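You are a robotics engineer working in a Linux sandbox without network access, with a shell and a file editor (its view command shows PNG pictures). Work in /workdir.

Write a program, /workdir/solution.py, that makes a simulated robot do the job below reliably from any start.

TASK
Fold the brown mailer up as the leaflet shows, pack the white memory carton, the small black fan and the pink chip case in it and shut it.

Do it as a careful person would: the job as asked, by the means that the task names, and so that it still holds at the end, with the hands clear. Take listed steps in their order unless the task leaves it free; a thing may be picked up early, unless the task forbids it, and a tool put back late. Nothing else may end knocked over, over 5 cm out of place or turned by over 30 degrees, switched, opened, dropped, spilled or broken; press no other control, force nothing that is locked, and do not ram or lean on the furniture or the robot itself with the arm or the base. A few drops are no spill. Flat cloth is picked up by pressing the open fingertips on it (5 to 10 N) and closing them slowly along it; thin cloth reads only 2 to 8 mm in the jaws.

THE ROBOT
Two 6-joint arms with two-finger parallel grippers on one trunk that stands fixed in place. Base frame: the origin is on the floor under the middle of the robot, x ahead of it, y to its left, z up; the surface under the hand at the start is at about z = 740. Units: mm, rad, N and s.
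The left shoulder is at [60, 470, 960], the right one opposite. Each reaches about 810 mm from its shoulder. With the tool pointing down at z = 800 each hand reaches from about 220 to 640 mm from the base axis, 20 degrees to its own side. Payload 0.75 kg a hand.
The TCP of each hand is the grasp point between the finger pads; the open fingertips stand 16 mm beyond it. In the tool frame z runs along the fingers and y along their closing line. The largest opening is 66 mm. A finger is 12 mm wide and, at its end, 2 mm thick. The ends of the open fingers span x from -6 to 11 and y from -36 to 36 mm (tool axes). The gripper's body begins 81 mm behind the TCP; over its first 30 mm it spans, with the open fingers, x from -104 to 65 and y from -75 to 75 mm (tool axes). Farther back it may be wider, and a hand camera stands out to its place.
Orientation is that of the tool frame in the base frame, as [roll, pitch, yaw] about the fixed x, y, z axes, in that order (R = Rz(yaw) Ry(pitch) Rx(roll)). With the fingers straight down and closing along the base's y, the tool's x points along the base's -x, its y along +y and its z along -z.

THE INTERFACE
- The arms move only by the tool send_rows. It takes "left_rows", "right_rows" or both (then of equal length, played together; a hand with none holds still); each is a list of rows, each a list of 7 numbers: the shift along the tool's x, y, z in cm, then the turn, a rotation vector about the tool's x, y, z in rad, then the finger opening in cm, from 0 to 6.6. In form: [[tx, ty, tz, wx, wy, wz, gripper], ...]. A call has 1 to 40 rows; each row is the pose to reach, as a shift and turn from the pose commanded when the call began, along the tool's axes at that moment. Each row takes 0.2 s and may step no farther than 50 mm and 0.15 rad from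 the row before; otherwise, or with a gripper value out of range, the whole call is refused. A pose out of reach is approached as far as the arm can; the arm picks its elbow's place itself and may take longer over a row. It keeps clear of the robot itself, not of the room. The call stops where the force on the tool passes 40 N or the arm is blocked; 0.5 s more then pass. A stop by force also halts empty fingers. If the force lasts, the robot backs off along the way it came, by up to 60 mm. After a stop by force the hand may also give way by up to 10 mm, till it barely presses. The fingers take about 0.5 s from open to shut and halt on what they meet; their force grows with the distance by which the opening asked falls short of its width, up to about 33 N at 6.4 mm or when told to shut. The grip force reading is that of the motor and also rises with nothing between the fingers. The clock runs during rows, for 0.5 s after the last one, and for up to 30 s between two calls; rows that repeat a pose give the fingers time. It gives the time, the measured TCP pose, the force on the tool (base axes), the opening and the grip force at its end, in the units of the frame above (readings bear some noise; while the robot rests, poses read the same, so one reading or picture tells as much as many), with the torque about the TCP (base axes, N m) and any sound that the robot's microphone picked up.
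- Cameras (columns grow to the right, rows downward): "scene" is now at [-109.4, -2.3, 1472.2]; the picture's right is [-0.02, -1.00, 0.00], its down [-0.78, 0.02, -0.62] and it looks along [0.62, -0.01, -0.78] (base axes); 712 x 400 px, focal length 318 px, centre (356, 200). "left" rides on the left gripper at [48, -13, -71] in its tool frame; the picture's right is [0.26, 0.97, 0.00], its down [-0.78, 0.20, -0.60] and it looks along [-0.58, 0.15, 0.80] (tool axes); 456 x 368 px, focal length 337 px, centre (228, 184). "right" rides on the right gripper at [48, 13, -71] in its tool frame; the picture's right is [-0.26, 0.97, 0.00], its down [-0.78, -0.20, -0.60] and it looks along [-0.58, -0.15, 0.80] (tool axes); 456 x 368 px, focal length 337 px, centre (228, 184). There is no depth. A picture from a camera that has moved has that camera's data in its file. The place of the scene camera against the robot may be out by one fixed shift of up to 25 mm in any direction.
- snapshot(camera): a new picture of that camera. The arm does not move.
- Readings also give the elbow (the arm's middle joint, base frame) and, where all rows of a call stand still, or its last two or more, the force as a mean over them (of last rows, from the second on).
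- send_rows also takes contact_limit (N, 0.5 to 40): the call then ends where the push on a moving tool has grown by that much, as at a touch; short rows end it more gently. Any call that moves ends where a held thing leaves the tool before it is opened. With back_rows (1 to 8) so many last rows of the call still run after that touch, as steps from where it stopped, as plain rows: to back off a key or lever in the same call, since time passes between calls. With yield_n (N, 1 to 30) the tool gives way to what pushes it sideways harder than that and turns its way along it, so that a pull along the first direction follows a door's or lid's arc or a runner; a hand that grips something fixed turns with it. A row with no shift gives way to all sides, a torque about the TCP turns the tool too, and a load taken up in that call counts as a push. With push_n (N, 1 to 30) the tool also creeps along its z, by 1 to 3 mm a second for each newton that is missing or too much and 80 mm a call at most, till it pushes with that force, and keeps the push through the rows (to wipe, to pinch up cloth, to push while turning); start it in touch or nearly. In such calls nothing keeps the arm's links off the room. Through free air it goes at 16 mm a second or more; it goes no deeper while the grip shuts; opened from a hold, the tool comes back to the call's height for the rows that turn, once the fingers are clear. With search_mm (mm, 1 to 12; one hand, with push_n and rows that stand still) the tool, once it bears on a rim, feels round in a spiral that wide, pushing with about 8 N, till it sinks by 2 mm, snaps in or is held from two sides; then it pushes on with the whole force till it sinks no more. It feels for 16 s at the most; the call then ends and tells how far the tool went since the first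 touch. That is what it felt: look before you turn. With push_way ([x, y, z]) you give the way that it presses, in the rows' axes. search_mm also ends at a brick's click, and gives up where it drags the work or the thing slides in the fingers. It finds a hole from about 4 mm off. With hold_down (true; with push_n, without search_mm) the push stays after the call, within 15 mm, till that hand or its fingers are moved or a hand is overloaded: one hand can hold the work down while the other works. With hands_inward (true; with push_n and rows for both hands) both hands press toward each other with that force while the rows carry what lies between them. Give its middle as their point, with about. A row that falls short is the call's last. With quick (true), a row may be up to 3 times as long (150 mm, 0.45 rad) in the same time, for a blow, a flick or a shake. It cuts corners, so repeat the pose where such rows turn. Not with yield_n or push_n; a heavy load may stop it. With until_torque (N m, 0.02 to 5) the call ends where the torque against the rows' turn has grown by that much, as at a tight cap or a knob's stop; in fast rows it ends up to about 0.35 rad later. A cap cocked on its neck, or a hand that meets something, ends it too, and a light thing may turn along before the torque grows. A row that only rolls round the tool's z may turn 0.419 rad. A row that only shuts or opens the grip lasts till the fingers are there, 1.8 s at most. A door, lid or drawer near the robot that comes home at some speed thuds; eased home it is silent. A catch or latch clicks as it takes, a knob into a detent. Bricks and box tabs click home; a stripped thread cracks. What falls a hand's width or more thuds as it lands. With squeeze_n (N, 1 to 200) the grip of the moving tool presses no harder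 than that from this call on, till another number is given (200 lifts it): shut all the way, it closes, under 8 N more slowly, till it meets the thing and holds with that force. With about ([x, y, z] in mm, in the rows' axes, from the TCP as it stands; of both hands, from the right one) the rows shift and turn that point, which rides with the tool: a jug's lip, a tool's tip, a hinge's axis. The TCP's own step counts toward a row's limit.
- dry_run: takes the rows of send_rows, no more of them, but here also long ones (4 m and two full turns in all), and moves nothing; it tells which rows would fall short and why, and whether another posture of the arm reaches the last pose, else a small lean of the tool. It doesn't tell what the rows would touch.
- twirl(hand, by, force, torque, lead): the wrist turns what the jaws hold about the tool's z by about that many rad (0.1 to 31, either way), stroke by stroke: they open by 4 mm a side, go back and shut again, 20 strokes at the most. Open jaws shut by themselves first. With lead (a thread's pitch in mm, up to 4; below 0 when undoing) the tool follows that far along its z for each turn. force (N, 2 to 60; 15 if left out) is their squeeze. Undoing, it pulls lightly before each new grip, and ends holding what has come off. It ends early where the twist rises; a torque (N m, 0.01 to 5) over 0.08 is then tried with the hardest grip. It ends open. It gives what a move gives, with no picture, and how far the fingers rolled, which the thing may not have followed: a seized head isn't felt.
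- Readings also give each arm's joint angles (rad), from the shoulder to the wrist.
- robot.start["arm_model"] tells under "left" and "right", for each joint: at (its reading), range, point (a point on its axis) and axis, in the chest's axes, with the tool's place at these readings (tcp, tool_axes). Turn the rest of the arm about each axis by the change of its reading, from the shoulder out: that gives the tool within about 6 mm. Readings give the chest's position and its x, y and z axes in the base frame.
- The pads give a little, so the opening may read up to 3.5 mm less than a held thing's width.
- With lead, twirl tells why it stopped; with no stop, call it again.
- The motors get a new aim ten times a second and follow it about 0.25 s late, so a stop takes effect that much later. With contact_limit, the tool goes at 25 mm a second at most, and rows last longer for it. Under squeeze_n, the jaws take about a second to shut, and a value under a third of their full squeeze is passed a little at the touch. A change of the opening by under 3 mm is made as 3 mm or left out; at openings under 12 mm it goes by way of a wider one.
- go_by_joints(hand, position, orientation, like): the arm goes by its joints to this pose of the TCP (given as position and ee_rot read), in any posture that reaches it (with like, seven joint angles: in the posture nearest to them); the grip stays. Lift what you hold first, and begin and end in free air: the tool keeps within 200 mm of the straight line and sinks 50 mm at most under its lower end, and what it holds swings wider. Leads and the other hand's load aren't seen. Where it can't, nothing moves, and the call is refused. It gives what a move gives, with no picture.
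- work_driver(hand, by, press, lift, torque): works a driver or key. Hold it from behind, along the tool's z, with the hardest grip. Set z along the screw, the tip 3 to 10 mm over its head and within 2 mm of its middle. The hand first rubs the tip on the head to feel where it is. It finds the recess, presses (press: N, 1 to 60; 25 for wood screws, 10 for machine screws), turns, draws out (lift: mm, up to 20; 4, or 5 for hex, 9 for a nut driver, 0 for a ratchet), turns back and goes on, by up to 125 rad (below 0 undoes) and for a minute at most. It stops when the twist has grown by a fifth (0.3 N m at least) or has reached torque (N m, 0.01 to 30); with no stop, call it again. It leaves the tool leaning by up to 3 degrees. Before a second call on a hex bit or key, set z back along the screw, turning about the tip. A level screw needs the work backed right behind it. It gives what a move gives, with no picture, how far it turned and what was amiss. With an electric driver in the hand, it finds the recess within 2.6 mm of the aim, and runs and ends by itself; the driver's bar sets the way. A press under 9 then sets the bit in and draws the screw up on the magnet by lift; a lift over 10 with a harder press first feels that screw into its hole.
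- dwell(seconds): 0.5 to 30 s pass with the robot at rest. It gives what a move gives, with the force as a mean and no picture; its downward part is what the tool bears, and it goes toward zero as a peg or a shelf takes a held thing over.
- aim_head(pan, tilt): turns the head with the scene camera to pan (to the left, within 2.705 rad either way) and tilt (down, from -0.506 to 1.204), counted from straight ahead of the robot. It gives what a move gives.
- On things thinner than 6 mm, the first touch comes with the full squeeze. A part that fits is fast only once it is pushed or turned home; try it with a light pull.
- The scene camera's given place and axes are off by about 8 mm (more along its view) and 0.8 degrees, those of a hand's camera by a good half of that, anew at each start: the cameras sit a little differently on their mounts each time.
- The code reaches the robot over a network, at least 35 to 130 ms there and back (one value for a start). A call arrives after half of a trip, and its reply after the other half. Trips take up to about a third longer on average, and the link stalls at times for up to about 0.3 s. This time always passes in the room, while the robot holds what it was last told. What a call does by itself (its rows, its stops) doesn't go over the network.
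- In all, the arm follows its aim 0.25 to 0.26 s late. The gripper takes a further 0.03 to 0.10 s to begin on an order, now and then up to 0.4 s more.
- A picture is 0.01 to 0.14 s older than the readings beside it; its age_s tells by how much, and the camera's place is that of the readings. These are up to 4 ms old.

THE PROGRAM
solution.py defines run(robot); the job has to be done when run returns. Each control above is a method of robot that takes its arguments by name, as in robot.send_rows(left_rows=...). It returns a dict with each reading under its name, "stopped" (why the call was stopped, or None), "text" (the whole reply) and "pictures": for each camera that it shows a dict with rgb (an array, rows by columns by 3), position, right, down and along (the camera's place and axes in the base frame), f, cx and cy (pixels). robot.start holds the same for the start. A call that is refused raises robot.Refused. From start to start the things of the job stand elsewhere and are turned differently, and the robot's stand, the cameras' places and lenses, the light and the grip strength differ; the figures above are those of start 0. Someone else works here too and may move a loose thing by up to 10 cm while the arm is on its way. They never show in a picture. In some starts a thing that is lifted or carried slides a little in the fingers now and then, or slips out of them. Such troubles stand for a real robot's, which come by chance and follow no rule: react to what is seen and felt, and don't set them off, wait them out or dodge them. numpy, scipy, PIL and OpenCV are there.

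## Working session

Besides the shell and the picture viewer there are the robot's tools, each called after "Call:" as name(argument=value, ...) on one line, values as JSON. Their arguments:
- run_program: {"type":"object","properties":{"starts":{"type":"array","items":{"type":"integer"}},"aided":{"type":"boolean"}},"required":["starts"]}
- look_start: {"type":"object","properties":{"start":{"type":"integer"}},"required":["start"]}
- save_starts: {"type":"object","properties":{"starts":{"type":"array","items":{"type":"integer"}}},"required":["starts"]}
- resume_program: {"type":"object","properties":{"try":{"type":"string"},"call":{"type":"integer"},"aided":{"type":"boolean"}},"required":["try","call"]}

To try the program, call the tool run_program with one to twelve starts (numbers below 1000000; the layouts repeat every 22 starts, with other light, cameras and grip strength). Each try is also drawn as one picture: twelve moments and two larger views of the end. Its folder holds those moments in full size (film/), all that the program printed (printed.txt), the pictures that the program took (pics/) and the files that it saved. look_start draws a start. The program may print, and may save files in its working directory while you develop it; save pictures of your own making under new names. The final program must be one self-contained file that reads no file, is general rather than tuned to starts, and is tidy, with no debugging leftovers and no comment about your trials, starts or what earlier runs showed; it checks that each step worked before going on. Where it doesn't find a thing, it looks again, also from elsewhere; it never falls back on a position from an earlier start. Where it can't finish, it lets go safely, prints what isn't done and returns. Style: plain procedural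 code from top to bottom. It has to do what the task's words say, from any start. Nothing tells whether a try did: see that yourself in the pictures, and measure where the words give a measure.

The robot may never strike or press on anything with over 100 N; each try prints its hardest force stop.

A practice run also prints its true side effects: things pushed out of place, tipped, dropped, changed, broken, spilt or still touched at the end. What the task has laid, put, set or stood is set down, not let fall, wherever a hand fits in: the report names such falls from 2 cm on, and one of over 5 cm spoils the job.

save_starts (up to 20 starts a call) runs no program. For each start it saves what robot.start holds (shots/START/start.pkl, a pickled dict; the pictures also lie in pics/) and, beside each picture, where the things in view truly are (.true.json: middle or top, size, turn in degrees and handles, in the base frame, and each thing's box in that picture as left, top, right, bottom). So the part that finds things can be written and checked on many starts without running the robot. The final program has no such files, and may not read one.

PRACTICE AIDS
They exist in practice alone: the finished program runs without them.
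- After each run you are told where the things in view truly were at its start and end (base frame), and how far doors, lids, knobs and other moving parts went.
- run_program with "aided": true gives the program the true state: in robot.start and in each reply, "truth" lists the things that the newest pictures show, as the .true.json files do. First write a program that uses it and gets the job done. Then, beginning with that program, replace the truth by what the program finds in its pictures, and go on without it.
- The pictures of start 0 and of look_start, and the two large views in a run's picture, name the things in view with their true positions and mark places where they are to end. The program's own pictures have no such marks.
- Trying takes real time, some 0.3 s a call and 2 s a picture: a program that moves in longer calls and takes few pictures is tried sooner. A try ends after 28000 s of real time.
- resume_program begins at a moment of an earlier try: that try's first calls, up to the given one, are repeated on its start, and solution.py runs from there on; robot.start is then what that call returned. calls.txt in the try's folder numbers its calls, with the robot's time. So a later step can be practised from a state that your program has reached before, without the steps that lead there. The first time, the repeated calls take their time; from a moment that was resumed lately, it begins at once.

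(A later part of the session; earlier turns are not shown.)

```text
truly, at the end (base frame, mm): brown mailer middle [392.0, 100.0, 741.0], turned -92.0 degrees; white memory carton middle [508.0, -159.0, 756.0], turned -3.0 degrees; brown mailer inside top [396.0, 99.0, 743.0], turned -92.0 degrees; small black fan middle [502.0, -244.0, 756.0], turned 0.0 degrees; pink chip case middle [512.0, -78.0, 756.0], turned -8.0 degrees; brown mailer left front ear middle [318.0, 224.0, 765.0], turned to 0.3 degrees (shut 90.0, open 0.0); brown mailer left lid wing middle [472.0, 207.0, 861.0], turned to 0.9 degrees (shut 90.0, open 0.0); brown mailer left inner wall middle [399.0, 299.0, 743.0], turned to 0.8 degrees (shut 90.0, open 0.0); brown mailer left wall top middle [398.0, 264.0, 742.0], turned to 0.9 degrees (shut 90.0, open 0.0); brown mailer left outer wall middle [397.0, 229.0, 742.0], turned to 0.2 degrees (shut 90.0, open 0.0); brown mailer left back ear middle [473.0, 211.0, 771.0], turned to -41.8 degrees (shut 90.0, open 0.0); red thumb nut middle [528.0, -492.0, 850.0], turned -90.0 degrees; brown mailer tuck flap middle [491.0, 96.0, 942.0], turned to -1.0 degrees (shut 90.0, open 0.0); spacer sleeve middle [528.0, -492.0, 825.0], turned -90.0 degrees; brown mailer front wall middle [313.0, 103.0, 765.0], turned to 49.9 degrees (shut 90.0, open 0.0); brown mailer lid middle [468.0, 97.0, 860.0], turned to -14.1 degrees (shut 90.0, open 0.0)
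truly, parts that move: brown mailer back wall turns from 90 (shut) to 0 (open) degrees: -0 at the start, -0.1 to 162.8 on the way, 88.7 at the end; brown mailer right back ear turns from 90 (shut) to 0 (open) degrees: 0 at the start, -45.2 to 154.5 on the way, 88.4 at the end; brown mailer lid turns from 90 (shut) to 0 (open) degrees: -0 at the start, -58.9 to 94.5 on the way, -14.1 at the end; brown mailer right outer wall turns from 90 (shut) to 0 (open) degrees: -0 at the start, -1.7 to 90.4 on the way, 17.4 at the end; brown mailer right lid wing turns from 90 (shut) to 0 (open) degrees: 0 at the start, -15.7 to 0.6 on the way, -2.5 at the end; brown mailer right wall top turns from 90 (shut) to 0 (open) degrees: 0 at the start, -0.3 to 141.4 on the way, 78.3 at the end; brown mailer left back ear turns from 90 (shut) to 0 (open) degrees: 0 at the start, -78.8 to 0.3 on the way, -41.8 at the end; brown mailer front wall turns from 90 (shut) to 0 (open) degrees: 0 at the start, 0 to 100.7 on the way, 49.9 at the end
Stopped: the right wall does not lock. Not done: folding the side walls, packing, shutting the lid.

start 9: the program ran to its end; ended at 592 s after 306 calls; force stops 2, the hardest at 40 N; side effects: none; picture: runs/072_start9/film.png
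truly, at the start (base frame, mm): brown mailer middle [295.0, 278.0, 741.0], turned -87.0 degrees; white memory carton middle [445.0, -147.0, 756.0], turned 27.0 degrees; brown mailer inside top [299.0, 278.0, 743.0], turned -87.0 degrees; small black fan middle [483.0, -223.0, 756.0], turned 31.0 degrees; pink chip case middle [408.0, -74.0, 756.0], turned 22.0 degrees; order board middle [445.0, -147.0, 744.0], turned 27.0 degrees; brown mailer right inner wall middle [304.0, 79.0, 741.0], turned to 0.0 degrees (shut 90.0, open 0.0); brown mailer back wall middle [386.0, 282.0, 741.0], turned to -0.0 degrees (shut 90.0, open 0.0); brown mailer right back ear middle [390.0, 161.0, 741.0], turned to 0.0 degrees (shut 90.0, open 0.0); brown mailer right outer wall middle [301.0, 148.0, 741.0], turned to -0.0 degrees (shut 90.0, open 0.0); brown mailer right wall top middle [303.0, 113.0, 741.0], turned to 0.0 degrees (shut 90.0, open 0.0); brown mailer lid middle [475.0, 286.0, 741.0], turned to -0.0 degrees (shut 90.0, open 0.0); brown mailer right lid wing middle [480.0, 175.0, 741.0], turned to 0.0 degrees (shut 90.0, open 0.0); brown mailer front wall middle [205.0, 274.0, 741.0], turned to 0.0 degrees (shut 90.0, open 0.0); brown mailer right front ear middle [212.0, 153.0, 741.0], turned to -0.0 degrees (shut 90.0, open 0.0); brown mailer left back ear middle [379.0, 403.0, 741.0], turned to 0.0 degrees (shut 90.0, open 0.0)
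truly, at the end (base frame, mm): brown mailer middle [463.0, 237.0, 742.0], turned -99.0 degrees; white memory carton middle [459.0, -171.0, 756.0], turned 26.0 degrees; brown mailer inside top [467.0, 236.0, 743.0], turned -99.0 degrees; small black fan middle [496.0, -247.0, 756.0], turned 30.0 degrees; pink chip case middle [422.0, -97.0, 756.0], turned 21.0 degrees; brown mailer left front ear middle [399.0, 370.0, 757.0], turned to 0.0 degrees (shut 90.0, open 0.0); brown mailer front wall middle [379.0, 250.0, 758.0], turned to 31.6 degrees (shut 90.0, open 0.0); red thumb nut middle [528.0, -442.0, 850.0], turned -90.0 degrees; brown mailer left lid wing middle [562.0, 333.0, 859.0], turned to 1.1 degrees (shut 90.0, open 0.0); spacer sleeve middle [528.0, -442.0, 825.0], turned -90.0 degrees; brown mailer left outer wall middle [484.0, 365.0, 742.0], turned to 0.0 degrees (shut 90.0, open 0.0); brown mailer left wall top middle [489.0, 400.0, 742.0], turned to -0.1 degrees (shut 90.0, open 0.0); brown mailer lid middle [545.0, 224.0, 859.0], turned to -14.5 degrees (shut 90.0, open 0.0); brown mailer right front ear middle [360.0, 130.0, 757.0], turned to -1.1 degrees (shut 90.0, open 0.0); slotted guard middle [528.0, -500.0, 835.0], turned -90.0 degrees; brown mailer tuck flap middle [574.0, 219.0, 939.0], turned to -1.2 degrees (shut 90.0, open 0.0)
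truly, parts that move: brown mailer right inner wall turns from 90 (shut) to 0 (open) degrees: 0 at the start, -0.3 to 0.7 on the way, 0.1 at the end; brown mailer back wall turns from 90 (shut) to 0 (open) degrees: -0 at the start, -0.1 to 161.2 on the way, 85.3 at the end; brown mailer right back ear turns from 90 (shut) to 0 (open) degrees: 0 at the start, -42.1 to 1.3 on the way, -41.3 at the end; brown mailer right outer wall turns from 90 (shut) to 0 (open) degrees: -0 at the start, -1.7 to 4.1 on the way, 0 at the end; brown mailer right wall top turns from 90 (shut) to 0 (open) degrees: 0 at the start, -0.2 to 1 on the way, -0.1 at the end; brown mailer lid turns from 90 (shut) to 0 (open) degrees: -0 at the start, -58.1 to 94.2 on the way, -14.5 at the end; brown mailer right lid wing turns from 90 (shut) to 0 (open) degrees: 0 at the start, -7.7 to 0.2 on the way, -1.3 at the end; brown mailer front wall turns from 90 (shut) to 0 (open) degrees: 0 at the start, 0 to 59.9 on the way, 31.6 at the end
Stopped: a place is out of reach of the right hand. Not done: folding the side walls, packing, shutting the lid.

start 13: the program ran to its end; ended at 647 s after 366 calls; force stops 1, the hardest at 40 N; side effects: none; picture: runs/072_start13/film.png
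truly, at the start (base frame, mm): brown mailer middle [282.0, 190.0, 741.0], turned -112.0 degrees; white memory carton middle [499.0, -176.0, 756.0], turned -161.0 degrees; brown mailer inside top [286.0, 189.0, 743.0], turned -112.0 degrees; small black fan middle [471.0, -95.0, 756.0], turned -157.0 degrees; pink chip case middle [526.0, -253.0, 756.0], turned -166.0 degrees; brown mailer back wall middle [366.0, 156.0, 741.0], turned to -0.0 degrees (shut 90.0, open 0.0); brown mailer right back ear middle [319.0, 44.0, 741.0], turned to 0.0 degrees (shut 90.0, open 0.0); brown mailer right outer wall middle [233.0, 70.0, 741.0], turned to -0.0 degrees (shut 90.0, open 0.0); brown mailer front wall middle [199.0, 224.0, 741.0], turned to 0.0 degrees (shut 90.0, open 0.0); brown mailer lid middle [449.0, 123.0, 741.0], turned to -0.0 degrees (shut 90.0, open 0.0); brown mailer left back ear middle [411.0, 269.0, 741.0], turned to 0.0 degrees (shut 90.0, open 0.0); brown mailer left outer wall middle [331.0, 311.0, 741.0], turned to -0.0 degrees (shut 90.0, open 0.0); brown mailer right wall top middle [220.0, 38.0, 741.0], turned to 0.0 degrees (shut 90.0, open 0.0); brown mailer right lid wing middle [408.0, 20.0, 741.0], turned to 0.0 degrees (shut 90.0, open 0.0); order board middle [499.0, -176.0, 744.0], turned -161.0 degrees; brown mailer left wall top middle [345.0, 343.0, 741.0], turned to 0.0 degrees (shut 90.0, open 0.0)
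truly, at the end (base frame, mm): brown mailer middle [414.0, 149.0, 741.0], turned -113.0 degrees; white memory carton middle [498.0, -174.0, 756.0], turned -161.0 degrees; brown mailer inside top [417.0, 147.0, 743.0], turned -113.0 degrees; small black fan middle [471.0, -94.0, 756.0], turned -157.0 degrees; pink chip case middle [525.0, -251.0, 756.0], turned -166.0 degrees; brown mailer left front ear middle [381.0, 294.0, 753.0], turned to 0.2 degrees (shut 90.0, open 0.0); brown mailer front wall middle [333.0, 183.0, 754.0], turned to 23.0 degrees (shut 90.0, open 0.0); red thumb nut middle [528.0, -492.0, 850.0], turned -90.0 degrees; spacer sleeve middle [528.0, -492.0, 825.0], turned -90.0 degrees; brown mailer left outer wall middle [464.0, 268.0, 742.0], turned to 0.0 degrees (shut 90.0, open 0.0); brown mailer left wall top middle [478.0, 300.0, 742.0], turned to -0.1 degrees (shut 90.0, open 0.0); brown mailer left lid wing middle [540.0, 215.0, 857.0], turned to 0.1 degrees (shut 90.0, open 0.0); brown mailer left inner wall middle [491.0, 332.0, 741.0], turned to 0.1 degrees (shut 90.0, open 0.0); slotted guard middle [528.0, -550.0, 835.0], turned -90.0 degrees; brown mailer lid middle [497.0, 113.0, 856.0], turned to -18.5 degrees (shut 90.0, open 0.0); regulator board middle [528.0, -550.0, 819.0], turned -90.0 degrees
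truly, parts that move: brown mailer back wall turns from 90 (shut) to 0 (open) degrees: -0 at the start, -0.1 to 163.3 on the way, 83.6 at the end; brown mailer right back ear turns from 90 (shut) to 0 (open) degrees: 0 at the start, -78.8 to 1.3 on the way, -44.8 at the end; brown mailer right outer wall turns from 90 (shut) to 0 (open) degrees: -0 at the start, -6.4 to 2.3 on the way, 0 at the end; brown mailer front wall turns from 90 (shut) to 0 (open) degrees: 0 at the start, 0 to 55.8 on the way, 23 at the end; brown mailer lid turns from 90 (shut) to 0 (open) degrees: -0 at the start, -60 to 93.6 on the way, -18.5 at the end; brown mailer left back ear turns from 90 (shut) to 0 (open) degrees: 0 at the start, -78.8 to 0.4 on the way, -44.7 at the end; brown mailer left outer wall turns from 90 (shut) to 0 (open) degrees: -0 at the start, -0.4 to 1 on the way, 0 at the end; brown mailer right wall top turns from 90 (shut) to 0 (open) degrees: 0 at the start, -11.5 to 1.5 on the way, -0 at the end
Stopped: the front wall does not stay in the fingers. Not done: folding the front and back walls, folding the side walls, packing, shutting the lid.

start 14: the program ran to its end; ended at 1693 s after 925 calls; force stops 0; side effects: none; picture: runs/072_start14/film.png
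truly, at the start (base frame, mm): brown mailer middle [400.0, 173.0, 741.0], turned -88.0 degrees; white memory carton middle [505.0, -231.0, 756.0], turned -85.0 degrees; brown mailer inside top [404.0, 173.0, 743.0], turned -88.0 degrees; small black fan middle [420.0, -239.0, 756.0], turned -81.0 degrees; pink chip case middle [587.0, -223.0, 756.0], turned -90.0 degrees; brown mailer right front ear middle [316.0, 49.0, 741.0], turned to -0.0 degrees (shut 90.0, open 0.0); brown mailer front wall middle [310.0, 170.0, 741.0], turned to -0.0 degrees (shut 90.0, open 0.0); brown mailer right outer wall middle [405.0, 43.0, 741.0], turned to -0.0 degrees (shut 90.0, open 0.0); brown mailer right wall top middle [406.0, 8.0, 741.0], turned to 0.0 degrees (shut 90.0, open 0.0); brown mailer right inner wall middle [408.0, -26.0, 741.0], turned to 0.0 degrees (shut 90.0, open 0.0); brown mailer right back ear middle [494.0, 55.0, 741.0], turned to 0.0 degrees (shut 90.0, open 0.0); brown mailer back wall middle [491.0, 176.0, 741.0], turned to -0.0 degrees (shut 90.0, open 0.0); brown mailer left front ear middle [307.0, 291.0, 741.0], turned to -0.0 degrees (shut 90.0, open 0.0); order board middle [505.0, -231.0, 744.0], turned -85.0 degrees; brown mailer left outer wall middle [396.0, 303.0, 741.0], turned to -0.0 degrees (shut 90.0, open 0.0); brown mailer right lid wing middle [584.0, 69.0, 741.0], turned to 0.0 degrees (shut 90.0, open 0.0)
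truly, at the end (base frame, mm): brown mailer middle [473.0, 139.0, 741.0], turned -121.0 degrees; white memory carton middle [445.0, 89.0, 751.0], turned 151.0 degrees; brown mailer inside top [476.0, 137.0, 743.0], turned -121.0 degrees; small black fan middle [501.0, 185.0, 751.0], turned 146.0 degrees; pink chip case middle [470.0, 134.0, 751.0], turned 150.0 degrees; brown mailer tuck flap middle [422.0, 170.0, 874.0], turned to 44.8 degrees (shut 90.0, open 0.0); brown mailer front wall middle [423.0, 169.0, 773.0], turned to 90.6 degrees (shut 90.0, open 0.0); brown mailer left lid wing middle [516.0, 215.0, 823.0], turned to 88.9 degrees (shut 90.0, open 0.0); brown mailer left wall top middle [522.0, 221.0, 805.0], turned to 81.3 degrees (shut 90.0, open 0.0); brown mailer lid middle [484.0, 132.0, 841.0], turned to 50.1 degrees (shut 90.0, open 0.0); brown mailer left inner wall middle [520.0, 217.0, 775.0], turned to 98.0 degrees (shut 90.0, open 0.0); brown mailer left outer wall middle [524.0, 223.0, 773.0], turned to 89.6 degrees (shut 90.0, open 0.0); brown mailer right lid wing middle [427.0, 67.0, 823.0], turned to 93.6 degrees (shut 90.0, open 0.0); order board middle [505.0, -231.0, 744.0], turned -85.0 degrees; brown mailer right wall top middle [424.0, 58.0, 805.0], turned to 82.2 degrees (shut 90.0, open 0.0); brown mailer right inner wall middle [426.0, 61.0, 774.0], turned to 97.1 degrees (shut 90.0, open 0.0)
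truly, parts that move: brown mailer right front ear turns from 90 (shut) to 0 (open) degrees: -0 at the start, -0 to 159.8 on the way, 89.6 at the end; brown mailer front wall turns from 90 (shut) to 0 (open) degrees: -0 at the start, -0 to 99.8 on the way, 90.6 at the end; brown mailer right outer wall turns from 90 (shut) to 0 (open) degrees: -0 at the start, -3.2 to 90.5 on the way, 89.6 at the end; brown mailer right wall top turns from 90 (shut) to 0 (open) degrees: 0 at the start, -0.3 to 98.6 on the way, 82.2 at the end; brown mailer right inner wall turns from 90 (shut) to 0 (open) degrees: 0 at the start, 0 to 110 on the way, 97.1 at the end; brown mailer right back ear turns from 90 (shut) to 0 (open) degrees: 0 at the start, -45 to 157.2 on the way, 89.5 at the end; brown mailer back wall turns from 90 (shut) to 0 (open) degrees: -0 at the start, -0 to 162.9 on the way, 91 at the end; brown mailer left front ear turns from 90 (shut) to 0 (open) degrees: -0 at the start, -0 to 169.8 on the way, 89.6 at the end
Stopped: the lid does not shut. Not done: shutting the lid.

start 16: the program ran to its end; ended at 947 s after 528 calls; force stops 0; side effects: none; picture: runs/072_start16/film.png
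truly, at the start (base frame, mm): brown mailer middle [373.0, 243.0, 741.0], turned -71.0 degrees; white memory carton middle [499.0, -107.0, 756.0], turned 80.0 degrees; brown mailer inside top [377.0, 244.0, 743.0], turned -71.0 degrees; small black fan middle [583.0, -122.0, 756.0], turned 84.0 degrees; pink chip case middle [419.0, -92.0, 756.0], turned 75.0 degrees; brown mailer front wall middle [288.0, 214.0, 741.0], turned to 0.0 degrees (shut 90.0, open 0.0); brown mailer right outer wall middle [415.0, 120.0, 741.0], turned to -0.0 degrees (shut 90.0, open 0.0); brown mailer right front ear middle [327.0, 100.0, 741.0], turned to -0.0 degrees (shut 90.0, open 0.0); brown mailer back wall middle [459.0, 272.0, 741.0], turned to -0.0 degrees (shut 90.0, open 0.0); brown mailer right wall top middle [426.0, 87.0, 741.0], turned to 0.0 degrees (shut 90.0, open 0.0); brown mailer right back ear middle [496.0, 156.0, 741.0], turned to 0.0 degrees (shut 90.0, open 0.0); brown mailer right inner wall middle [437.0, 54.0, 741.0], turned to 0.0 degrees (shut 90.0, open 0.0); brown mailer left outer wall middle [332.0, 366.0, 741.0], turned to -0.0 degrees (shut 90.0, open 0.0); brown mailer left front ear middle [250.0, 330.0, 741.0], turned to -0.0 degrees (shut 90.0, open 0.0); brown mailer left back ear middle [420.0, 386.0, 741.0], turned to 0.0 degrees (shut 90.0, open 0.0); brown mailer left wall top middle [321.0, 399.0, 741.0], turned to 0.0 degrees (shut 90.0, open 0.0)
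truly, at the end (base frame, mm): brown mailer middle [280.0, 146.0, 742.0], turned -92.0 degrees; white memory carton middle [489.0, -136.0, 756.0], turned 91.0 degrees; brown mailer inside top [284.0, 146.0, 743.0], turned -92.0 degrees; small black fan middle [574.0, -134.0, 756.0], turned 95.0 degrees; pink chip case middle [407.0, -137.0, 756.0], turned 86.0 degrees; brown mailer left inner wall middle [286.0, 345.0, 742.0], turned to -0.1 degrees (shut 90.0, open 0.0); brown mailer left wall top middle [285.0, 311.0, 742.0], turned to 0.6 degrees (shut 90.0, open 0.0); brown mailer left outer wall middle [284.0, 276.0, 742.0], turned to 0.1 degrees (shut 90.0, open 0.0); brown mailer left front ear middle [195.0, 270.0, 742.0], turned to 0.0 degrees (shut 90.0, open 0.0); brown mailer left back ear middle [373.0, 264.0, 742.0], turned to 0.3 degrees (shut 90.0, open 0.0); brown mailer front wall middle [190.0, 149.0, 742.0], turned to 0.1 degrees (shut 90.0, open 0.0); brown mailer left lid wing middle [463.0, 251.0, 742.0], turned to 0.0 degrees (shut 90.0, open 0.0); brown mailer back wall middle [371.0, 143.0, 741.0], turned to -0.0 degrees (shut 90.0, open 0.0); red thumb nut middle [578.0, -442.0, 850.0], turned -90.0 degrees; spacer sleeve middle [578.0, -442.0, 825.0], turned -90.0 degrees; brown mailer lid middle [459.0, 140.0, 742.0], turned to 0.0 degrees (shut 90.0, open 0.0)
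truly, parts that move: brown mailer front wall turns from 90 (shut) to 0 (open) degrees: 0 at the start, 0 to 0.2 on the way, 0.1 at the end; brown mailer right outer wall turns from 90 (shut) to 0 (open) degrees: -0 at the start, -0.1 to 0.1 on the way, 0 at the end; brown mailer right front ear turns from 90 (shut) to 0 (open) degrees: -0 at the start, -0 to -0 on the way, 0 at the end; brown mailer back wall turns from 90 (shut) to 0 (open) degrees: -0 at the start, -0 to -0 on the way, -0 at the end; brown mailer right wall top turns from 90 (shut) to 0 (open) degrees: 0 at the start, 0 to 0.8 on the way, 0.5 at the end; brown mailer right back ear turns from 90 (shut) to 0 (open) degrees: 0 at the start, 0 to 0.2 on the way, 0.2 at the end; brown mailer right inner wall turns from 90 (shut) to 0 (open) degrees: 0 at the start, 0 to 0.2 on the way, 0.1 at the end; brown mailer left outer wall turns from 90 (shut) to 0 (open) degrees: -0 at the start, -0 to 0.2 on the way, 0.1 at the end
Stopped: the lid does not come up. Not done: folding the front and back walls, folding the side walls, packing, shutting the lid.

start 18: the program ran to its end; ended at 1224 s after 622 calls; force stops 2, the hardest at 46 N; side effects: none; picture: runs/072_start18/film.png
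truly, at the start (base frame, mm): brown mailer middle [409.0, 205.0, 741.0], turned -88.0 degrees; white memory carton middle [503.0, -183.0, 756.0], turned -127.0 degrees; brown mailer inside top [413.0, 205.0, 743.0], turned -88.0 degrees; small black fan middle [435.0, -131.0, 756.0], turned -123.0 degrees; pink chip case middle [568.0, -233.0, 756.0], turned -132.0 degrees; brown mailer right front ear middle [324.0, 81.0, 741.0], turned to -0.0 degrees (shut 90.0, open 0.0); brown mailer front wall middle [319.0, 202.0, 741.0], turned to 0.0 degrees (shut 90.0, open 0.0); brown mailer right outer wall middle [413.0, 75.0, 741.0], turned to -0.0 degrees (shut 90.0, open 0.0); brown mailer right wall top middle [414.0, 40.0, 741.0], turned to 0.0 degrees (shut 90.0, open 0.0); brown mailer right inner wall middle [415.0, 5.0, 741.0], turned to 0.0 degrees (shut 90.0, open 0.0); brown mailer right back ear middle [502.0, 86.0, 741.0], turned to 0.0 degrees (shut 90.0, open 0.0); brown mailer back wall middle [500.0, 207.0, 741.0], turned to -0.0 degrees (shut 90.0, open 0.0); brown mailer left front ear middle [317.0, 323.0, 741.0], turned to -0.0 degrees (shut 90.0, open 0.0); brown mailer left outer wall middle [406.0, 334.0, 741.0], turned to -0.0 degrees (shut 90.0, open 0.0); brown mailer left wall top middle [405.0, 369.0, 741.0], turned to 0.0 degrees (shut 90.0, open 0.0); brown mailer left back ear middle [495.0, 328.0, 741.0], turned to 0.0 degrees (shut 90.0, open 0.0)
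truly, at the end (base frame, mm): brown mailer middle [435.0, 70.0, 741.0], turned -88.0 degrees; pink chip case middle [441.0, 66.0, 751.0], turned -178.0 degrees; brown mailer left wall top middle [431.0, 165.0, 805.0], turned to 81.6 degrees (shut 90.0, open 0.0); brown mailer left lid wing middle [431.0, 157.0, 790.0], turned to 89.7 degrees (shut 90.0, open 0.0); brown mailer left outer wall middle [431.0, 168.0, 773.0], turned to 89.6 degrees (shut 90.0, open 0.0); brown mailer tuck flap middle [381.0, 68.0, 794.0], turned to 94.9 degrees (shut 90.0, open 0.0); red thumb nut middle [578.0, -492.0, 850.0], turned -90.0 degrees; brown mailer front wall middle [376.0, 67.0, 773.0], turned to 89.5 degrees (shut 90.0, open 0.0); brown mailer lid middle [439.0, 70.0, 813.0], turned to 83.0 degrees (shut 90.0, open 0.0); spacer sleeve middle [578.0, -492.0, 825.0], turned -90.0 degrees; order board middle [502.0, -184.0, 744.0], turned -127.0 degrees; slotted guard middle [578.0, -550.0, 835.0], turned -90.0 degrees; regulator board middle [578.0, -550.0, 819.0], turned -90.0 degrees; brown mailer right wall top middle [439.0, -25.0, 805.0], turned to 82.1 degrees (shut 90.0, open 0.0); brown mailer back wall middle [495.0, 72.0, 773.0], turned to 88.3 degrees (shut 90.0, open 0.0); red thumb nut middle [578.0, -608.0, 850.0], turned -90.0 degrees
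truly, parts that move: brown mailer right front ear turns from 90 (shut) to 0 (open) degrees: -0 at the start, -1.1 to 160.5 on the way, 90 at the end; brown mailer front wall turns from 90 (shut) to 0 (open) degrees: 0 at the start, 0 to 99.3 on the way, 89.5 at the end; brown mailer right outer wall turns from 90 (shut) to 0 (open) degrees: -0 at the start, -2.3 to 90.4 on the way, 89.6 at the end; brown mailer right wall top turns from 90 (shut) to 0 (open) degrees: 0 at the start, -0.2 to 98.7 on the way, 82.1 at the end; brown mailer right inner wall turns from 90 (shut) to 0 (open) degrees: 0 at the start, 0 to 110.8 on the way, 97.2 at the end; brown mailer right back ear turns from 90 (shut) to 0 (open) degrees: 0 at the start, -45 to 153.5 on the way, 90 at the end; brown mailer back wall turns from 90 (shut) to 0 (open) degrees: -0 at the start, -0.1 to 162.7 on the way, 88.3 at the end; brown mailer left front ear turns from 90 (shut) to 0 (open) degrees: -0 at the start, -0 to 170.4 on the way, 89.5 at the end
Stopped: the lid does not shut. Not done: shutting the lid.

start 19: the program ran to its end; ended at 1449 s after 733 calls; force stops 1, the hardest at 40 N; side effects: none; picture: runs/072_start19/film.png
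truly, at the start (base frame, mm): brown mailer middle [248.0, 62.0, 741.0], turned -102.0 degrees; white memory carton middle [438.0, -331.0, 756.0], turned -119.0 degrees; brown mailer inside top [251.0, 61.0, 743.0], turned -102.0 degrees; small black fan middle [364.0, -290.0, 756.0], turned -115.0 degrees; pink chip case middle [510.0, -371.0, 756.0], turned -124.0 degrees; brown mailer back wall middle [336.0, 43.0, 741.0], turned to -0.0 degrees (shut 90.0, open 0.0); brown mailer lid middle [423.0, 25.0, 741.0], turned to -0.0 degrees (shut 90.0, open 0.0); brown mailer right back ear middle [310.0, -75.0, 741.0], turned to 0.0 degrees (shut 90.0, open 0.0); brown mailer right lid wing middle [401.0, -83.0, 741.0], turned to 0.0 degrees (shut 90.0, open 0.0); brown mailer left back ear middle [360.0, 162.0, 741.0], turned to 0.0 degrees (shut 90.0, open 0.0); brown mailer left lid wing middle [446.0, 133.0, 741.0], turned to 0.0 degrees (shut 90.0, open 0.0); brown mailer right outer wall middle [221.0, -66.0, 741.0], turned to -0.0 degrees (shut 90.0, open 0.0); brown mailer tuck flap middle [507.0, 8.0, 741.0], turned to -0.0 degrees (shut 90.0, open 0.0); brown mailer right wall top middle [214.0, -100.0, 741.0], turned to 0.0 degrees (shut 90.0, open 0.0); brown mailer left outer wall middle [274.0, 189.0, 741.0], turned to -0.0 degrees (shut 90.0, open 0.0); brown mailer right inner wall middle [207.0, -133.0, 741.0], turned to 0.0 degrees (shut 90.0, open 0.0)
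truly, at the end (base frame, mm): brown mailer middle [462.0, 133.0, 741.0], turned -111.0 degrees; white memory carton middle [444.0, 78.0, 751.0], turned 163.0 degrees; brown mailer inside top [466.0, 131.0, 743.0], turned -111.0 degrees; small black fan middle [481.0, 180.0, 751.0], turned 64.0 degrees; pink chip case middle [456.0, 128.0, 751.0], turned 160.0 degrees; brown mailer tuck flap middle [405.0, 155.0, 870.0], turned to 45.0 degrees (shut 90.0, open 0.0); order board middle [438.0, -331.0, 744.0], turned -119.0 degrees; brown mailer left lid wing middle [491.0, 214.0, 821.0], turned to 92.3 degrees (shut 90.0, open 0.0); brown mailer left wall top middle [497.0, 221.0, 805.0], turned to 81.5 degrees (shut 90.0, open 0.0); brown mailer front wall middle [407.0, 154.0, 773.0], turned to 90.8 degrees (shut 90.0, open 0.0); brown mailer left outer wall middle [498.0, 224.0, 773.0], turned to 89.6 degrees (shut 90.0, open 0.0); brown mailer left inner wall middle [495.0, 218.0, 775.0], turned to 97.8 degrees (shut 90.0, open 0.0); brown mailer lid middle [473.0, 128.0, 839.0], turned to 51.7 degrees (shut 90.0, open 0.0); brown mailer right lid wing middle [429.0, 54.0, 821.0], turned to 93.5 degrees (shut 90.0, open 0.0); brown mailer right wall top middle [428.0, 44.0, 805.0], turned to 81.5 degrees (shut 90.0, open 0.0); brown mailer right inner wall middle [429.0, 47.0, 775.0], turned to 97.7 degrees (shut 90.0, open 0.0)
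truly, parts that move: brown mailer back wall turns from 90 (shut) to 0 (open) degrees: -0 at the start, -0 to 160 on the way, 91.2 at the end; brown mailer lid turns from 90 (shut) to 0 (open) degrees: -0 at the start, -60 to 87.7 on the way, 51.7 at the end; brown mailer right back ear turns from 90 (shut) to 0 (open) degrees: 0 at the start, -39.4 to 154.9 on the way, 89.5 at the end; brown mailer right lid wing turns from 90 (shut) to 0 (open) degrees: 0 at the start, -8.2 to 157.5 on the way, 93.5 at the end; brown mailer left back ear turns from 90 (shut) to 0 (open) degrees: 0 at the start, -70.9 to 159.2 on the way, 89.5 at the end; brown mailer left lid wing turns from 90 (shut) to 0 (open) degrees: 0 at the start, -0.3 to 155.6 on the way, 92.3 at the end; brown mailer right outer wall turns from 90 (shut) to 0 (open) degrees: -0 at the start, -4.2 to 90.5 on the way, 89.6 at the end; brown mailer tuck flap turns from 90 (shut) to 0 (open) degrees: -0 at the start, -2.3 to 106.2 on the way, 45 at the end
Stopped: the lid does not shut. Not done: shutting the lid.
```

```bash
cd /workdir; grep -H TRIAL runs/072_*/out.txt | sed 's/runs.072_//;s/.out.txt//' | cut -c1-100; H=4 ./s 072 1
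```

```text
start1:104 TRIAL 1 rest 1.9 -> 0.1 box-5,-1,3,t0
start1:154 TRIAL 1 rest 3.1 -> 39.8 box-6,0,3,t0
start13:82 TRIAL 1 rest 1.6 -> 0.6 box-6,-1,3,t0
start13:134 TRIAL 1 rest 2.5 -> 41.3 box-6,1,2,t0
start14:80 TRIAL 3 rest 2.0 -> 0.0 box-3,-1,3,t0
start14:110 TRIAL 3 rest 1.2 -> -0.0 box-2,-1,2,t0
start14:140 TRIAL 3 rest 1.2 -> 0.0 box-3,0,3,t0
start14:192 TRIAL 3 rest 1.5 -> 0.0 box-4,0,2,t0
start14:222 TRIAL 3 rest 2.2 -> 0.7 box-3,1,3,t0
start14:274 TRIAL 3 rest 2.2 -> 0.7 box-3,0,3,t0
start14:327 TRIAL 3 rest 2.5 -> 0.3 box-2,1,2,t0
start14:357 TRIAL 3 rest 2.6 -> 43.0 box-2,0,2,t0
start16:123 TRIAL 0 rest 0.0 -> 0.0 box0,3,0,t0
start16:174 TRIAL 0 rest 0.0 -> 0.0 box-1,3,0,t0
start16:203 TRIAL 0 rest 0.0 -> 0.0 box-1,3,0,t0
start16:233 TRIAL 0 rest 1.4 -> 0.0 box-5,2,2,t0
start16:262 TRIAL 0 rest 1.1 -> 0.0 box-4,2,2,t0
start16:314 TRIAL 0 rest 0.0 -> 0.0 box-1,4,0,t0
start16:343 TRIAL 0 rest 2.0 -> 0.4 box-5,1,2,t0
start16:371 TRIAL 0 rest 0.9 -> 0.0 box-5,2,2,t0
start16:422 TRIAL 0 rest 1.4 -> 0.0 box-1,4,0,t0
start16:451 TRIAL 0 rest 0.0 -> 0.0 box-1,3,0,t0
start16:481 TRIAL 0 rest 0.1 -> 0.0 box0,4,0,t0
start16:511 TRIAL 0 rest 0.0 -> 0.0 box-1,4,-1,t0
start18:102 TRIAL 0 rest 1.6 -> 2.5 box-3,3,2,t0
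start18:132 TRIAL 0 rest 5.0 -> 44.2 box-2,2,1,t0
start19:79 TRIAL 1 rest 1.8 -> 0.4 box-6,-2,4,t0
start19:109 TRIAL 1 rest 2.1 -> 0.7 box-7,-1,4,t0
start19:162 TRIAL 1 rest 1.8 -> 40.9 box-7,-2,3,t0
start3:101 TRIAL 3 rest 1.7 -> 1.0 box-3,1,2,t0
start3:129 TRIAL 3 rest 1.8 -> 41.2 box-4,2,2,t0
start4:102 TRIAL 2 rest 2.4 -> 1.2 box-6,0,3,t0
start4:153 TRIAL 2 rest 3.5 -> 40.2 box-5,0,3,t0
start5:103 TRIAL 0 rest 1.0 -> 41.1 box-5,4,3,t0
start6:79 TRIAL 3 rest 1.7 -> 0.4 box-3,-1,2,t0
start6:131 TRIAL 3 rest 1.2 -> 0.5 box-3,0,2,t0
start6:161 TRIAL 3 rest 1.1 -> 0.1 
start6:191 TRIAL 3 rest 1.8 -> 0.4 box-3,0,2,t0
start6:242 TRIAL 3 rest 0.7 -> 0.0 box-3,0,2,t0
start6:293 TRIAL 3 rest 0.9 -> 0.0 box-3,2,1,t0
start6:322 TRIAL 3 rest 0.8 -> 0.0 box-4,2,2,t0
start6:373 TRIAL 3 rest 0.0 -> 0.0 box0,2,0,t0
start6:402 TRIAL 3 rest 0.7 -> 0.0 box-4,1,3,t0
start6:432 TRIAL 3 rest 1.1 -> 0.4 box-4,1,3,t0
start6:484 TRIAL 3 rest 1.0 -> 0.4 box-4,1,3,t0
start6:514 TRIAL 3 rest 0.8 -> 0.0 box-2,2,2,t0
start7:80 TRIAL 0 rest 1.1 -> 0.1 box-4,0,2,t0
start7:133 TRIAL 0 rest 2.1 -> 0.7 box-4,0,2,t0
start7:160 TRIAL 0 rest 1.2 -> 39.9 box-6,0,3,t0
start9:78 TRIAL 2 rest 1.0 -> 0.8 box-7,0,2,t0
start9:127 TRIAL 2 rest 2.3 -> 1.8 box-8,2,2,t0
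start9:178 TRIAL 2 rest 4.1 -> 41.1 box-6,1,2,t0
== 072_start1
221 STOP overfold_back:5 stopped (left hand): 40N
388 END t 671.2 fw=29 Ro=0 Rf=0 bw=82 Lf=0 Lo=0 Rt=-0 Rb=-44 Lt=0 Lb=-41 Ri=0 Li=-0 Lw=-1 lid=-18 tk=-1 Rw=-5
== 072_start13
198 STOP overfold_back:5 stopped (left hand): 40N
366 END t 646.9 bw=84 Rb=-45 Ro=0 fw=23 lid=-18 Lb=-45 Lo=0 Rt=-0 Rw=-9 Lt=-0 Lf=0 Li=0 Ri=0 Lw=0 tk=-1 Rf=0
== 072_start14
514 HEARD heard: click, click
559 STOP roll_side:10  4 (left hand): the held thing left the tool; the commanded pose is now the  []
561 STOP roll_side:10  3 (left hand): the held thing left the tool; the commanded pose is now the  []
565 HEARD heard: click, click
925 END t 1693.3 Rf=90 fw=91 Ro=90 Rt=82 Ri=97 Rb=90 bw=91 Lf=90 Lo=90 Rw=94 Li=98 Lt=81 Lb=90 Lw=89 lid=50 tk=45
== 072_start16
53 STOP drag:13 None ["row 25 (row 25: the arm would meet the robot's body; short by 5.0 mm and 0.0 rad)"]
528 END t 947.3 fw=0 Ro=0 Rf=0 bw=-0 Rt=0 Rb=0 Ri=0 Lo=0 Lf=0 Lb=0 Lt=1 Li=-0 Lw=0 lid=0 Rw=0 tk=0
== 072_start18
294 HEARD heard: click, click
340 STOP roll_side:10  3 (left hand): the held thing left the tool; the commanded pose is now the  []
345 HEARD heard: click, click
391 PACKED m [  7.  -38.8   3. ] 180 t0 f [ -92.  -197.5    8. ] -167 t0 c [ -65.1 -362.5    8. ] -176 t0
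622 END t 1223.5 Rf=90 fw=90 Ro=90 Rt=82 Ri=97 Rb=90 bw=88 Lf=90 Lo=90 Lt=82 Lb=90 Li=98 Lw=90 lid=83 Rw=100 tk=95
== 072_start19
174 STOP stand_lid_up:11  9 (right hand): 40N
334 HEARD heard: click, click
379 STOP roll_side:10  3 (left hand): the held thing left the tool; the commanded pose is now the  []
381 STOP roll_side:10  3 (left hand): the held thing left the tool; the commanded pose is now the  []
733 END t 1448.5 bw=91 lid=52 Rb=90 Rw=94 Lb=90 Lw=92 Ro=90 tk=45 Rt=82 Lo=90 Ri=98 Li=98 Lt=82 Lf=90 fw=91 Rf=90
== 072_start3
287 HEARD heard: click, click
336 HEARD heard: click, click
385 PACKED m [  0.7 -38.2   3. ] -179 t0 f [-180.8 -216.     8. ] -132 t0 c [ -47.4 -325.4    8. ] -133 t0
416 PACKED m [  0.7 -38.2   3. ] -179 t0 f [ 2.3 31.2  3. ] -180 t0 c [ -47.4 -325.4    8. ] -133 t0
564 END t 1113.4 fw=89 Ro=90 Rf=90 bw=91 Rt=82 Lf=90 Lo=90 Rb=90 Ri=98 Lb=90 Lt=81 Li=98 Lw=90 lid=91 Rw=90 tk=88
== 072_start4
309 HEARD heard: click, click
356 HEARD heard: click, click
395 PACKED m [  1.4 -41.7   3. ] 180 t0 f [-231.7 -176.6    8. ] -165 t0 c [-200.6 -340.1    8. ] -174 t0
422 PACKED m [  1.4 -41.7   3. ] 180 t0 f [ 1.6 30.4  3. ] 90 t0 c [-200.6 -340.1    8. ] -174 t0
566 END t 1100.7 fw=89 Rf=90 Ro=90 Lf=90 Rt=82 bw=91 Lo=90 Ri=98 Rb=90 Lt=81 Li=98 Lb=90 Lw=91 lid=91 tk=88 Rw=89
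== 072_start5
263 HEARD heard: click, click
313 HEARD heard: click, click
354 PACKED m [  7.7 -38.1   3. ] 180 t0 f [-120.  -380.5    8. ] -6 t0 c [ -91.  -216.6    8. ] -15 t0
385 PACKED m [  7.7 -38.1   3. ] 180 t0 f [ 4.4 30.5  3. ] -1 t0 c [ -91.  -216.6    8. ] -15 t0
535 END t 1071.8 Ri=97 Rt=82 Ro=90 Rb=90 Rf=90 fw=89 bw=91 Rw=91 Lo=90 lid=91 Lf=90 Lt=80 Li=99 Lb=90 Lw=92 tk=88
== 072_start6
531 END t 926.5 fw=0 Lf=0 Lo=-0 Rf=0 bw=-0 Ro=0 Lt=0 Lb=0 Rt=0 Li=-0 Lw=0 Ri=-0 lid=0 tk=0 Rw=0 Rb=0
== 072_start7
315 STOP roll_side:10  4 (right hand): the held thing left the tool; the commanded pose is now the []
335 STOP roll_side:10  4 (right hand): the force on the tool passed its limit at 48 N (the reading []
361 STOP roll_side:15  3 (right hand): 40N
395 END t 763.7 bw=89 Rb=88 lid=-14 Ro=17 Rw=-2 Rt=78 Lb=-42 fw=50 Lw=1 Ri=4 Lo=0 Lt=1 Li=1 tk=-1 Rf=90 Lf=0
== 072_start9
271 STOP take_front:17 None ["r as the arm can: row 4 (row 4: the arm can't take that pose from this posture; short by 5.0 mm and 
272 STOP take_front:18 None ["r as the arm can: row 1 (row 1: the arm can't take that pose from this posture; short by 12.0 mm and
273 STOP take_front:19 None ["r as the arm can: row 1 (row 1: the arm can't take that pose from this posture; short by 18.0 mm and
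279 STOP fold_front_ear:6  4 (right hand): 40N
306 END t 592.2 Ri=0 bw=85 Rb=-41 Ro=0 Rt=-0 lid=-14 Rw=-1 fw=32 Rf=-1 Lb=-41 Lo=0 Lt=-0 Li=0 Lw=1 tk=-1 Lf=0
```

```bash
cd /workdir; ls -t dev/e*.py | head -5; cat dev/e26.py | cut -c1-220 | head -70; W=170 ./o 072_start6 | sed -n '1,400p' | grep -n -A32 "^6[0-9] " | sed -n 1,45p | cut -d- -f2-
```

```text
dev/e27.py
dev/env.py
dev/e26.py
dev/e25.py
dev/e24.py
def truth_now():
    NOW['box']=DBG['G']@DBG['B']
def scoop(tilt,out,close,squeeze,width,path):
    R, inward, edge = lean(199, tilt, 109), turn(Z, 199)[:, 0], np.array([220.8, 113, 0])
    press('left', R, edge - out * inward - 3 * Z, 2, 66, low_finger(R, 66))
    unload('left')
    set_grip('left', close, rest=3, squeeze_n=squeeze); w=ARM['left']['width']; a0=DBG['A'].get('lid',0); s0=slip()
    move('left', [on_box(lean(199, t, 109), edge+d*inward+z*Z, low_finger(R, width)) for t,d,z in path], grip=width, step=4, rest=0)
    r='w%.0f lid%.0f %s -> w%.0f lid%.0f bw%.0f %s'%(w,a0,s0,ARM['left']['width'],DBG['A'].get('lid',0),DBG['A'].get('back',0),slip())
    move('left', on_box(lean(199,8,109),edge-4*inward+12*Z,low_finger(R,66)),grip=66,squeeze_n=200)
    lift('left',30)
    return r
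OLD=(4,5,20,10,20,[(8.5,19,7.5),(13,20,15),(17.5,21,22.5),(19,21.5,26)])
WIDE=(4,5,42,10,32,[(9,14,2),(13,17,7),(17,19,15),(21,20,26)])
SOFT=(4,5,42,6,32,[(9,12,2),(13,15,7),(17,17,15),(21,19,26)])
STEEP=(8,5,36,10,32,[(12,16,3),(16,18,8),(20,19,15),(24,20,26)])
HA,HB,HC=(0,-30,18,66,30),(62,-34,13,66,41),(62,-34,19,66,41)
VAR=[('A-old',HA,OLD),('B-wide',HB,WIDE),('C-old',HC,OLD),('B-soft',HB,SOFT),('C-wide',HC,WIDE),('C-steep',HC,STEEP)]
def do_job():
    calibrate(); NOW['angles']={}; NOW['edge']=near_edge(picture('scene')); look()
    goal = spot(max(285, NOW['edge'] + 20), 140, -3, (10, 5, 0, -5, -10), (0, -10, -20), left=[294, 135, 266])
    k0=int(NOW['box'][0,3])
    for k in range(18):
        rest=inverse(NOW['box'])@goal
        if k==0 or np.linalg.norm(rest[:2,3])>18 or abs(heading(rest))>9: look(); drag(goal,122,0)
        name,h,s=VAR[(k+k0)%6]; a=DBG['A'].get('lid',0)
        try:
            hold_down('right',*h); f=np.linalg.norm(NOW['reply']['right_force'])
            say('TRIAL',name,'rest%.1f hold%.0f'%(a,f),scoop(*s))
        except GiveUp as e: say('TRIAL',name,e)
        leave('right',[0,0,15],[-10,-20,40]); truth_now()
        if DBG['A'].get('lid',0)>5: break
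1) was box5,-7,1,t0  | err   True 1s
40,58 g65.9/0 F-4,-10,3  
36,14 g65.9/0 F1,-0,-3  box2,1,-1,t0
38,6 g65.9/0 F-5,-8,23  box2,1,-1,t0
38,6 g65.9/0 F-2,-5,16  box2,1,-1,t0
70 crack_lid:4 l 191,107,56 g65.9/0 F-7,4,3  box2,1,-1,t0
74 crack_lid:4e1.0 l 194,104,7 g65.9/0 F3,-2,-6  box2,1,-1,t0
75 crack_lid:4 l 195,105,2 g65.1/0 F-7,4,10  box2,1,-1,t0
76 crack_lid:4 l 195,105,1 g65.1/0 F4,-2,7  box2,1,-1,t0
77 crack_lid:5 l 194,106,2 g65.9/0 F6,-3,-4  box2,1,-1,t0
78 crack_lid:6 l 199,109,4 g42.5/3 F3,1,-4  
79 crack_lid:10 l 163,107,70 g31.8/0 F11,-4,-3  box-3,-1,2,t0
79 TRIAL 3 rest 1.7 -> 0.4 box-3,-1,2,t0
80 crack_lid:13 l 162,106,105 g31.8/0 F0,-1,-5  box-3,-1,2,t0
83 LOOK 3 crack_lid:14 t168 (284,131,1) was box-3,-1,2,t0 lid=-3 bw=2 | err   True 1s
84 take_lid:11 r 15,-113,82 g65.9/0 F5,9,-3  box2,0,0,t0
85 take_lid:14 l -48,358,243 g65.9/0 F-5,-3,-5  box2,0,0,t0
90 LOOK 4 take_lid:15 t179 (285,132,1) was box2,0,0,t0 lid=0 bw=-0 | err   True 1s
91 hold_down:6 l 33,125,62 g0.0/22 F-4,3,2  
95 hold_down:6e0.4 l 35,122,12 g0.0/21 F3,-2,-5  
96 hold_down:6 l 34,124,2 g0.0/21 F-3,2,18  
97 hold_down:6 l 34,124,2 g0.0/21 F1,-2,12  
98 hold_down:6 r 33,-128,57 g0.0/22 F-7,-12,0  
103 hold_down:6e2.1 r 36,-120,13 g0.0/21 F5,8,-4  
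104 hold_down:6 r 33,-123,2 g0.0/21 F-1,-0,19  
105 hold_down:6 r 33,-123,3 g0.0/22 F-3,-5,8  
106 drag:13 l 44,130,2 g0.0/22 F-11,4,15  box0,8,-5,t0
107 drag:14 l 43,132,70 g0.0/21 F-0,-0,-6  box-1,8,-5,t0
112 LOOK 5 drag:16 t210 (284,142,-4) was   | err   True 1s
113 hold_down:6 r 61,-39,58 g65.9/0 F-4,-9,3  
118 hold_down:6e1.6 r 61,-35,15 g65.9/0 F-0,-0,-4  box2,1,0,t0
119 hold_down:6 r 61,-39,6 g65.9/0 F-5,-10,23  box2,1,0,t0
120 hold_down:6 r 61,-39,6 g65.9/0 F-2,-6,17  box2,1,0,t0
121 crack_lid:4 l 189,106,56 g65.9/0 F-8,4,2  box2,1,0,t0
126 crack_lid:4e2.6 l 193,105,6 g65.9/0 F1,-1,-4  box2,1,0,t0
127 crack_lid:4 l 195,104,2 g65.1/0 F-4,2,12  box2,1,0,t0
128 crack_lid:4 l 195,104,2 g65.1/0 F-1,-0,6  box2,1,0,t0
```

```bash
cd /workdir; cat dev/h2.py | cut -c1-230; cat dev/mk.py
```

```text
# ======== dev harness 2: logs every move, keeps the looks; AID says which parts use the truth
import pickle, sys, time, os, traceback
np.set_printoptions(precision=1,suppress=True,linewidth=220)
DBG=dict(n=0,S={},A={},T={},G=np.eye(4),shown={},k=0,B=None)
def say(*a): print(DBG['n'],*a,file=DBG['out'],flush=True)
def mine(n):
    n=n[13:].replace(' wall top',' top').replace(' wall','').replace(' flap','').replace('lid wing','wing'); return n
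def short(n):
    w=n.split(); return {'front':'fw','back':'bw','lid':'lid','tuck':'tk'}.get(n) or w[0][0].upper()+w[1][0]
def note(r):
    for t in r.get('truth') or []:
        if 'now' in t and t['name'].startswith('brown'): DBG['A'][mine(t['name'])]=t['now']
        elif t['name']=='brown mailer': DBG['B']=pose(turn(Z,t['yaw']+90),[t['centre'][0],t['centre'][1],740]); DBG['m']=t
        else: DBG['T'][t['name']]=t
class Spy:
    def __init__(s,r): s.r=r; s.start=r.start; s.Refused=r.Refused
    def __getattr__(s,k):
        def f(**kw):
            keep(); r=getattr(s.r,k)(**kw); DBG['n']+=1; note(r)
            if k=='snapshot': DBG['shot']=r['pictures'][kw['camera']]
            if r.get('stopped') or 'short' in r['text']: say('STOP',where(),str(r.get('stopped'))[:90],[l[40:170] for l in r['text'].split('\n') if 'short' in l])
            for l in r['text'].split('\n'):
                if 'heard' in l: say('HEARD',l[-60:])
            return r
        return f
def keep(): DBG['S'][DBG['n']]=pickle.dumps((ARM,{k:v for k,v in NOW.items() if k not in('robot','reply','room','blue')},SEATS,DBG['G']))
def where():
    f=sys._getframe(1)
    while f and f.f_code.co_name in('where','f','send','travel','move','place','lift','leave','set_grip','swing','wait','st','press','unload','carry','look','track','picture','match_item','sightings','attempts','<listcomp>'): f=f.
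    return '%s:%d'%(f.f_code.co_name,f.f_lineno-f.f_code.co_firstlineno)
def delta():
    d={k:v for k,v in DBG['A'].items() if abs(v-DBG['shown'].get(k,0))>=2.5}; DBG['shown'].update(d)
    return ' '.join('%s=%.0f'%(short(k),v) for k,v in d.items())
def slip():
    if DBG['B'] is None: return ''
    E=inverse(NOW['box'])@DBG['G']@DBG['B']; e=(round(E[0,3]),round(E[1,3]),round(heading(E)),DBG['m']['tilt'])
    return 'box%d,%d,%d,t%d'%e if max(map(abs,e))>1 else ''
def st(h,tag=''):
    if 'box' not in NOW: return
    B=NOW['box']; r=NOW['reply']
    say(where()+tag,h[0],'%.0f,%.0f,%.0f'%tuple(apply(inverse(B),tip(h))),'g%.1f/%.0f'%(r[h+'_gripper_width'],r[h+'_grasp_force']),'F%.0f,%.0f,%.0f'%tuple(np.array(r[h+'_force'])@B[:3,:3]),delta(),slip())
def send(commands,*a,_f=send,**o):
    r=_f(commands,*a,**o); DBG['h']=list(commands)[0]; w=where()
    quiet=sys._getframe(1).f_code.co_name=='travel' and 'place' in [sys._getframe(k).f_code.co_name for k in (2,3)]
    if not quiet and (not w.startswith(('park','stand_back','calib')) or delta_pending()): st(DBG['h'])
    return r
def delta_pending(): return any(abs(v-DBG['shown'].get(k,0))>=2.5 for k,v in DBG['A'].items())
def place(hand,path,_f=place,**o):
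    r=_f(hand,path,**o); st(hand,'e%.1f'%r); return r
def wait(seconds,_f=wait): _f(seconds); st(DBG['h'],'w')
def picture(camera,_f=picture):
    v=_f(camera); s=dict(DBG['shot']); s['rgb']=cv2.imencode('.png',s['rgb'])[1]; v['shot']=s; return v
def dump(kind,views,**k):
    DBG['k']+=1
    pickle.dump(dict(kind=kind,where=where(),n=DBG['n'],shots=[(v['camera'],v['shot']) for v in views],ARM=ARM,SEATS=SEATS,box=NOW.get('box'),angles=dict(NOW.get('angles',{})),
        true_box=None if DBG['B'] is None else DBG['G']@DBG['B'],true_angles=dict(DBG['A']),things=DBG['T'],G=DBG['G'],tilt=DBG.get('m',{}).get('tilt'),**k),open('look%03d.pkl'%DBG['k'],'wb'))
def calibrate(_f=calibrate):
    _f()
    if DBG['B'] is not None: DBG['G']=NOW['box']@inverse(DBG['B'])
    say('CAL t',NOW['reply']['t'],NOW['box'][:2,3],round(heading(NOW['box']),1),'G',None if DBG['B'] is None else ((NOW['box']-DBG['B'])[:2,3],round(heading(DBG['G']),1)),*[np.degrees(ARM[h]['offset']) for h in HANDS])
def track(views,expected,doubtful,*a,_f=track,**k):
    dump('look',views,doubtful=doubtful,expected=expected); before=slip(); r=True; t=time.time()
    if 'track' in AID: NOW['box']=DBG['G']@DBG['B']; NOW['angles'].update(DBG['A'])
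    else: r=_f(views,expected,doubtful,*a,**k)
    err=' '.join('%s%+.0f'%(short(n),angle(n)-v) for n,v in DBG['A'].items() if abs(angle(n)-v)>4)
    say('LOOK',DBG['k'],where(),'t%.0f'%NOW['reply']['t'],'(%.0f,%.0f,%.0f)'%(*NOW['box'][:2,3],heading(NOW['box'])),'was',before,' '.join('%s=%.0f'%(short(n),angle(n)) for n in doubtful),'| err',slip(),err,r,'%.0fs'%(time.time()-
def true_item(name):
    t=[t for k,t in DBG['T'].items() if name in k]
    return DBG['G']@pose(turn(Z,t[0]['yaw']),[*t[0]['centre'][:2],t[0]['foot_top_z'][0]]) if t else None
def match_item(view,name,near,reach,*a,_f=match_item):
    dump('item',[view],name=name,near=near,reach=reach); T=true_item(name)
    M,s=(T,1) if 'item' in AID else _f(view,name,near,reach,*a)
    say('ITEM',DBG['k'],where(),name,M[:3,3],round(heading(M)),'%.2f'%s,'err',None if T is None else ((M-T)[:3,3],round((heading(M)-heading(T)+45)%90-45))); return M,s
def pack(name,_f=pack):
    _f(name); v=picture('right'); dump('packed',[v],name=name)
    if DBG['B'] is not None: say('PACKED',*['%s %s %.0f t%s'%(n[0],(inverse(DBG['G']@DBG['B'])@true_item(n))[:3,3],heading(inverse(DBG['G']@DBG['B'])@true_item(n)),[t['tilt'] for k,t in DBG['T'].items() if n in k][0]) for n in ITE
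def let_go(_f=let_go):
    e=sys.exc_info(); say('GIVEUP',e[1],[f.name for f in traceback.extract_tb(e[2])][1:]); _f()
def run(robot,_f=globals().get('run')):
    DBG['out']=open('out.txt','w'); note(robot.start); robot=Spy(robot)
    try:
        if STATE:
            DBG['n']=STATE[0]; a,n,s,DBG['G']=pickle.loads(STATE[1]); ARM.update(a); NOW.update(n); SEATS.update(s); NOW['robot']=robot; NOW['reply']=robot.start
            if 'left_position' in robot.start: take_readings(robot.start)
            chart_obstacles(picture('scene')); resume()
        elif 'do_job' in globals(): connect(robot,robot.start); do_job()
        else: _f(robot)
    except GiveUp as e: say('GIVEUP',e,[f.name for f in traceback.extract_tb(sys.exc_info()[2])][1:]); print('GIVEUP',e)
    finally:
        say('END t',NOW['reply']['t'],' '.join('%s=%.0f'%(short(k),v) for k,v in DBG['A'].items())); keep(); pickle.dump(DBG['S'],open('states.pkl','wb'))
# mk.py [aid=track,item] [extra files] [@run_start:call]: build solution.py (dev) = src/* + harness
import sys,pickle,glob,base64
S=None; AID=[]; src=''.join(open(f).read()+'\n' for f in sorted(glob.glob('/workdir/src/*.py')))+open('/workdir/dev/h2.py').read()
for a in sys.argv[1:]:
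    if a[0]=='@':
        r,n=a[1:].split(':'); S=(int(n),pickle.load(open(f'/workdir/runs/{r}/states.pkl','rb'))[int(n)])
    elif a.startswith('aid='): AID=a[4:].split(',')
    else: src+=open(f'/workdir/dev/{a}.py').read()+'\n'
open('/workdir/solution.py','w').write(src+'AID=%r\nimport base64\nSTATE=pickle.loads(base64.b64decode(%r))\n'%(AID,base64.b64encode(pickle.dumps(S))))
```

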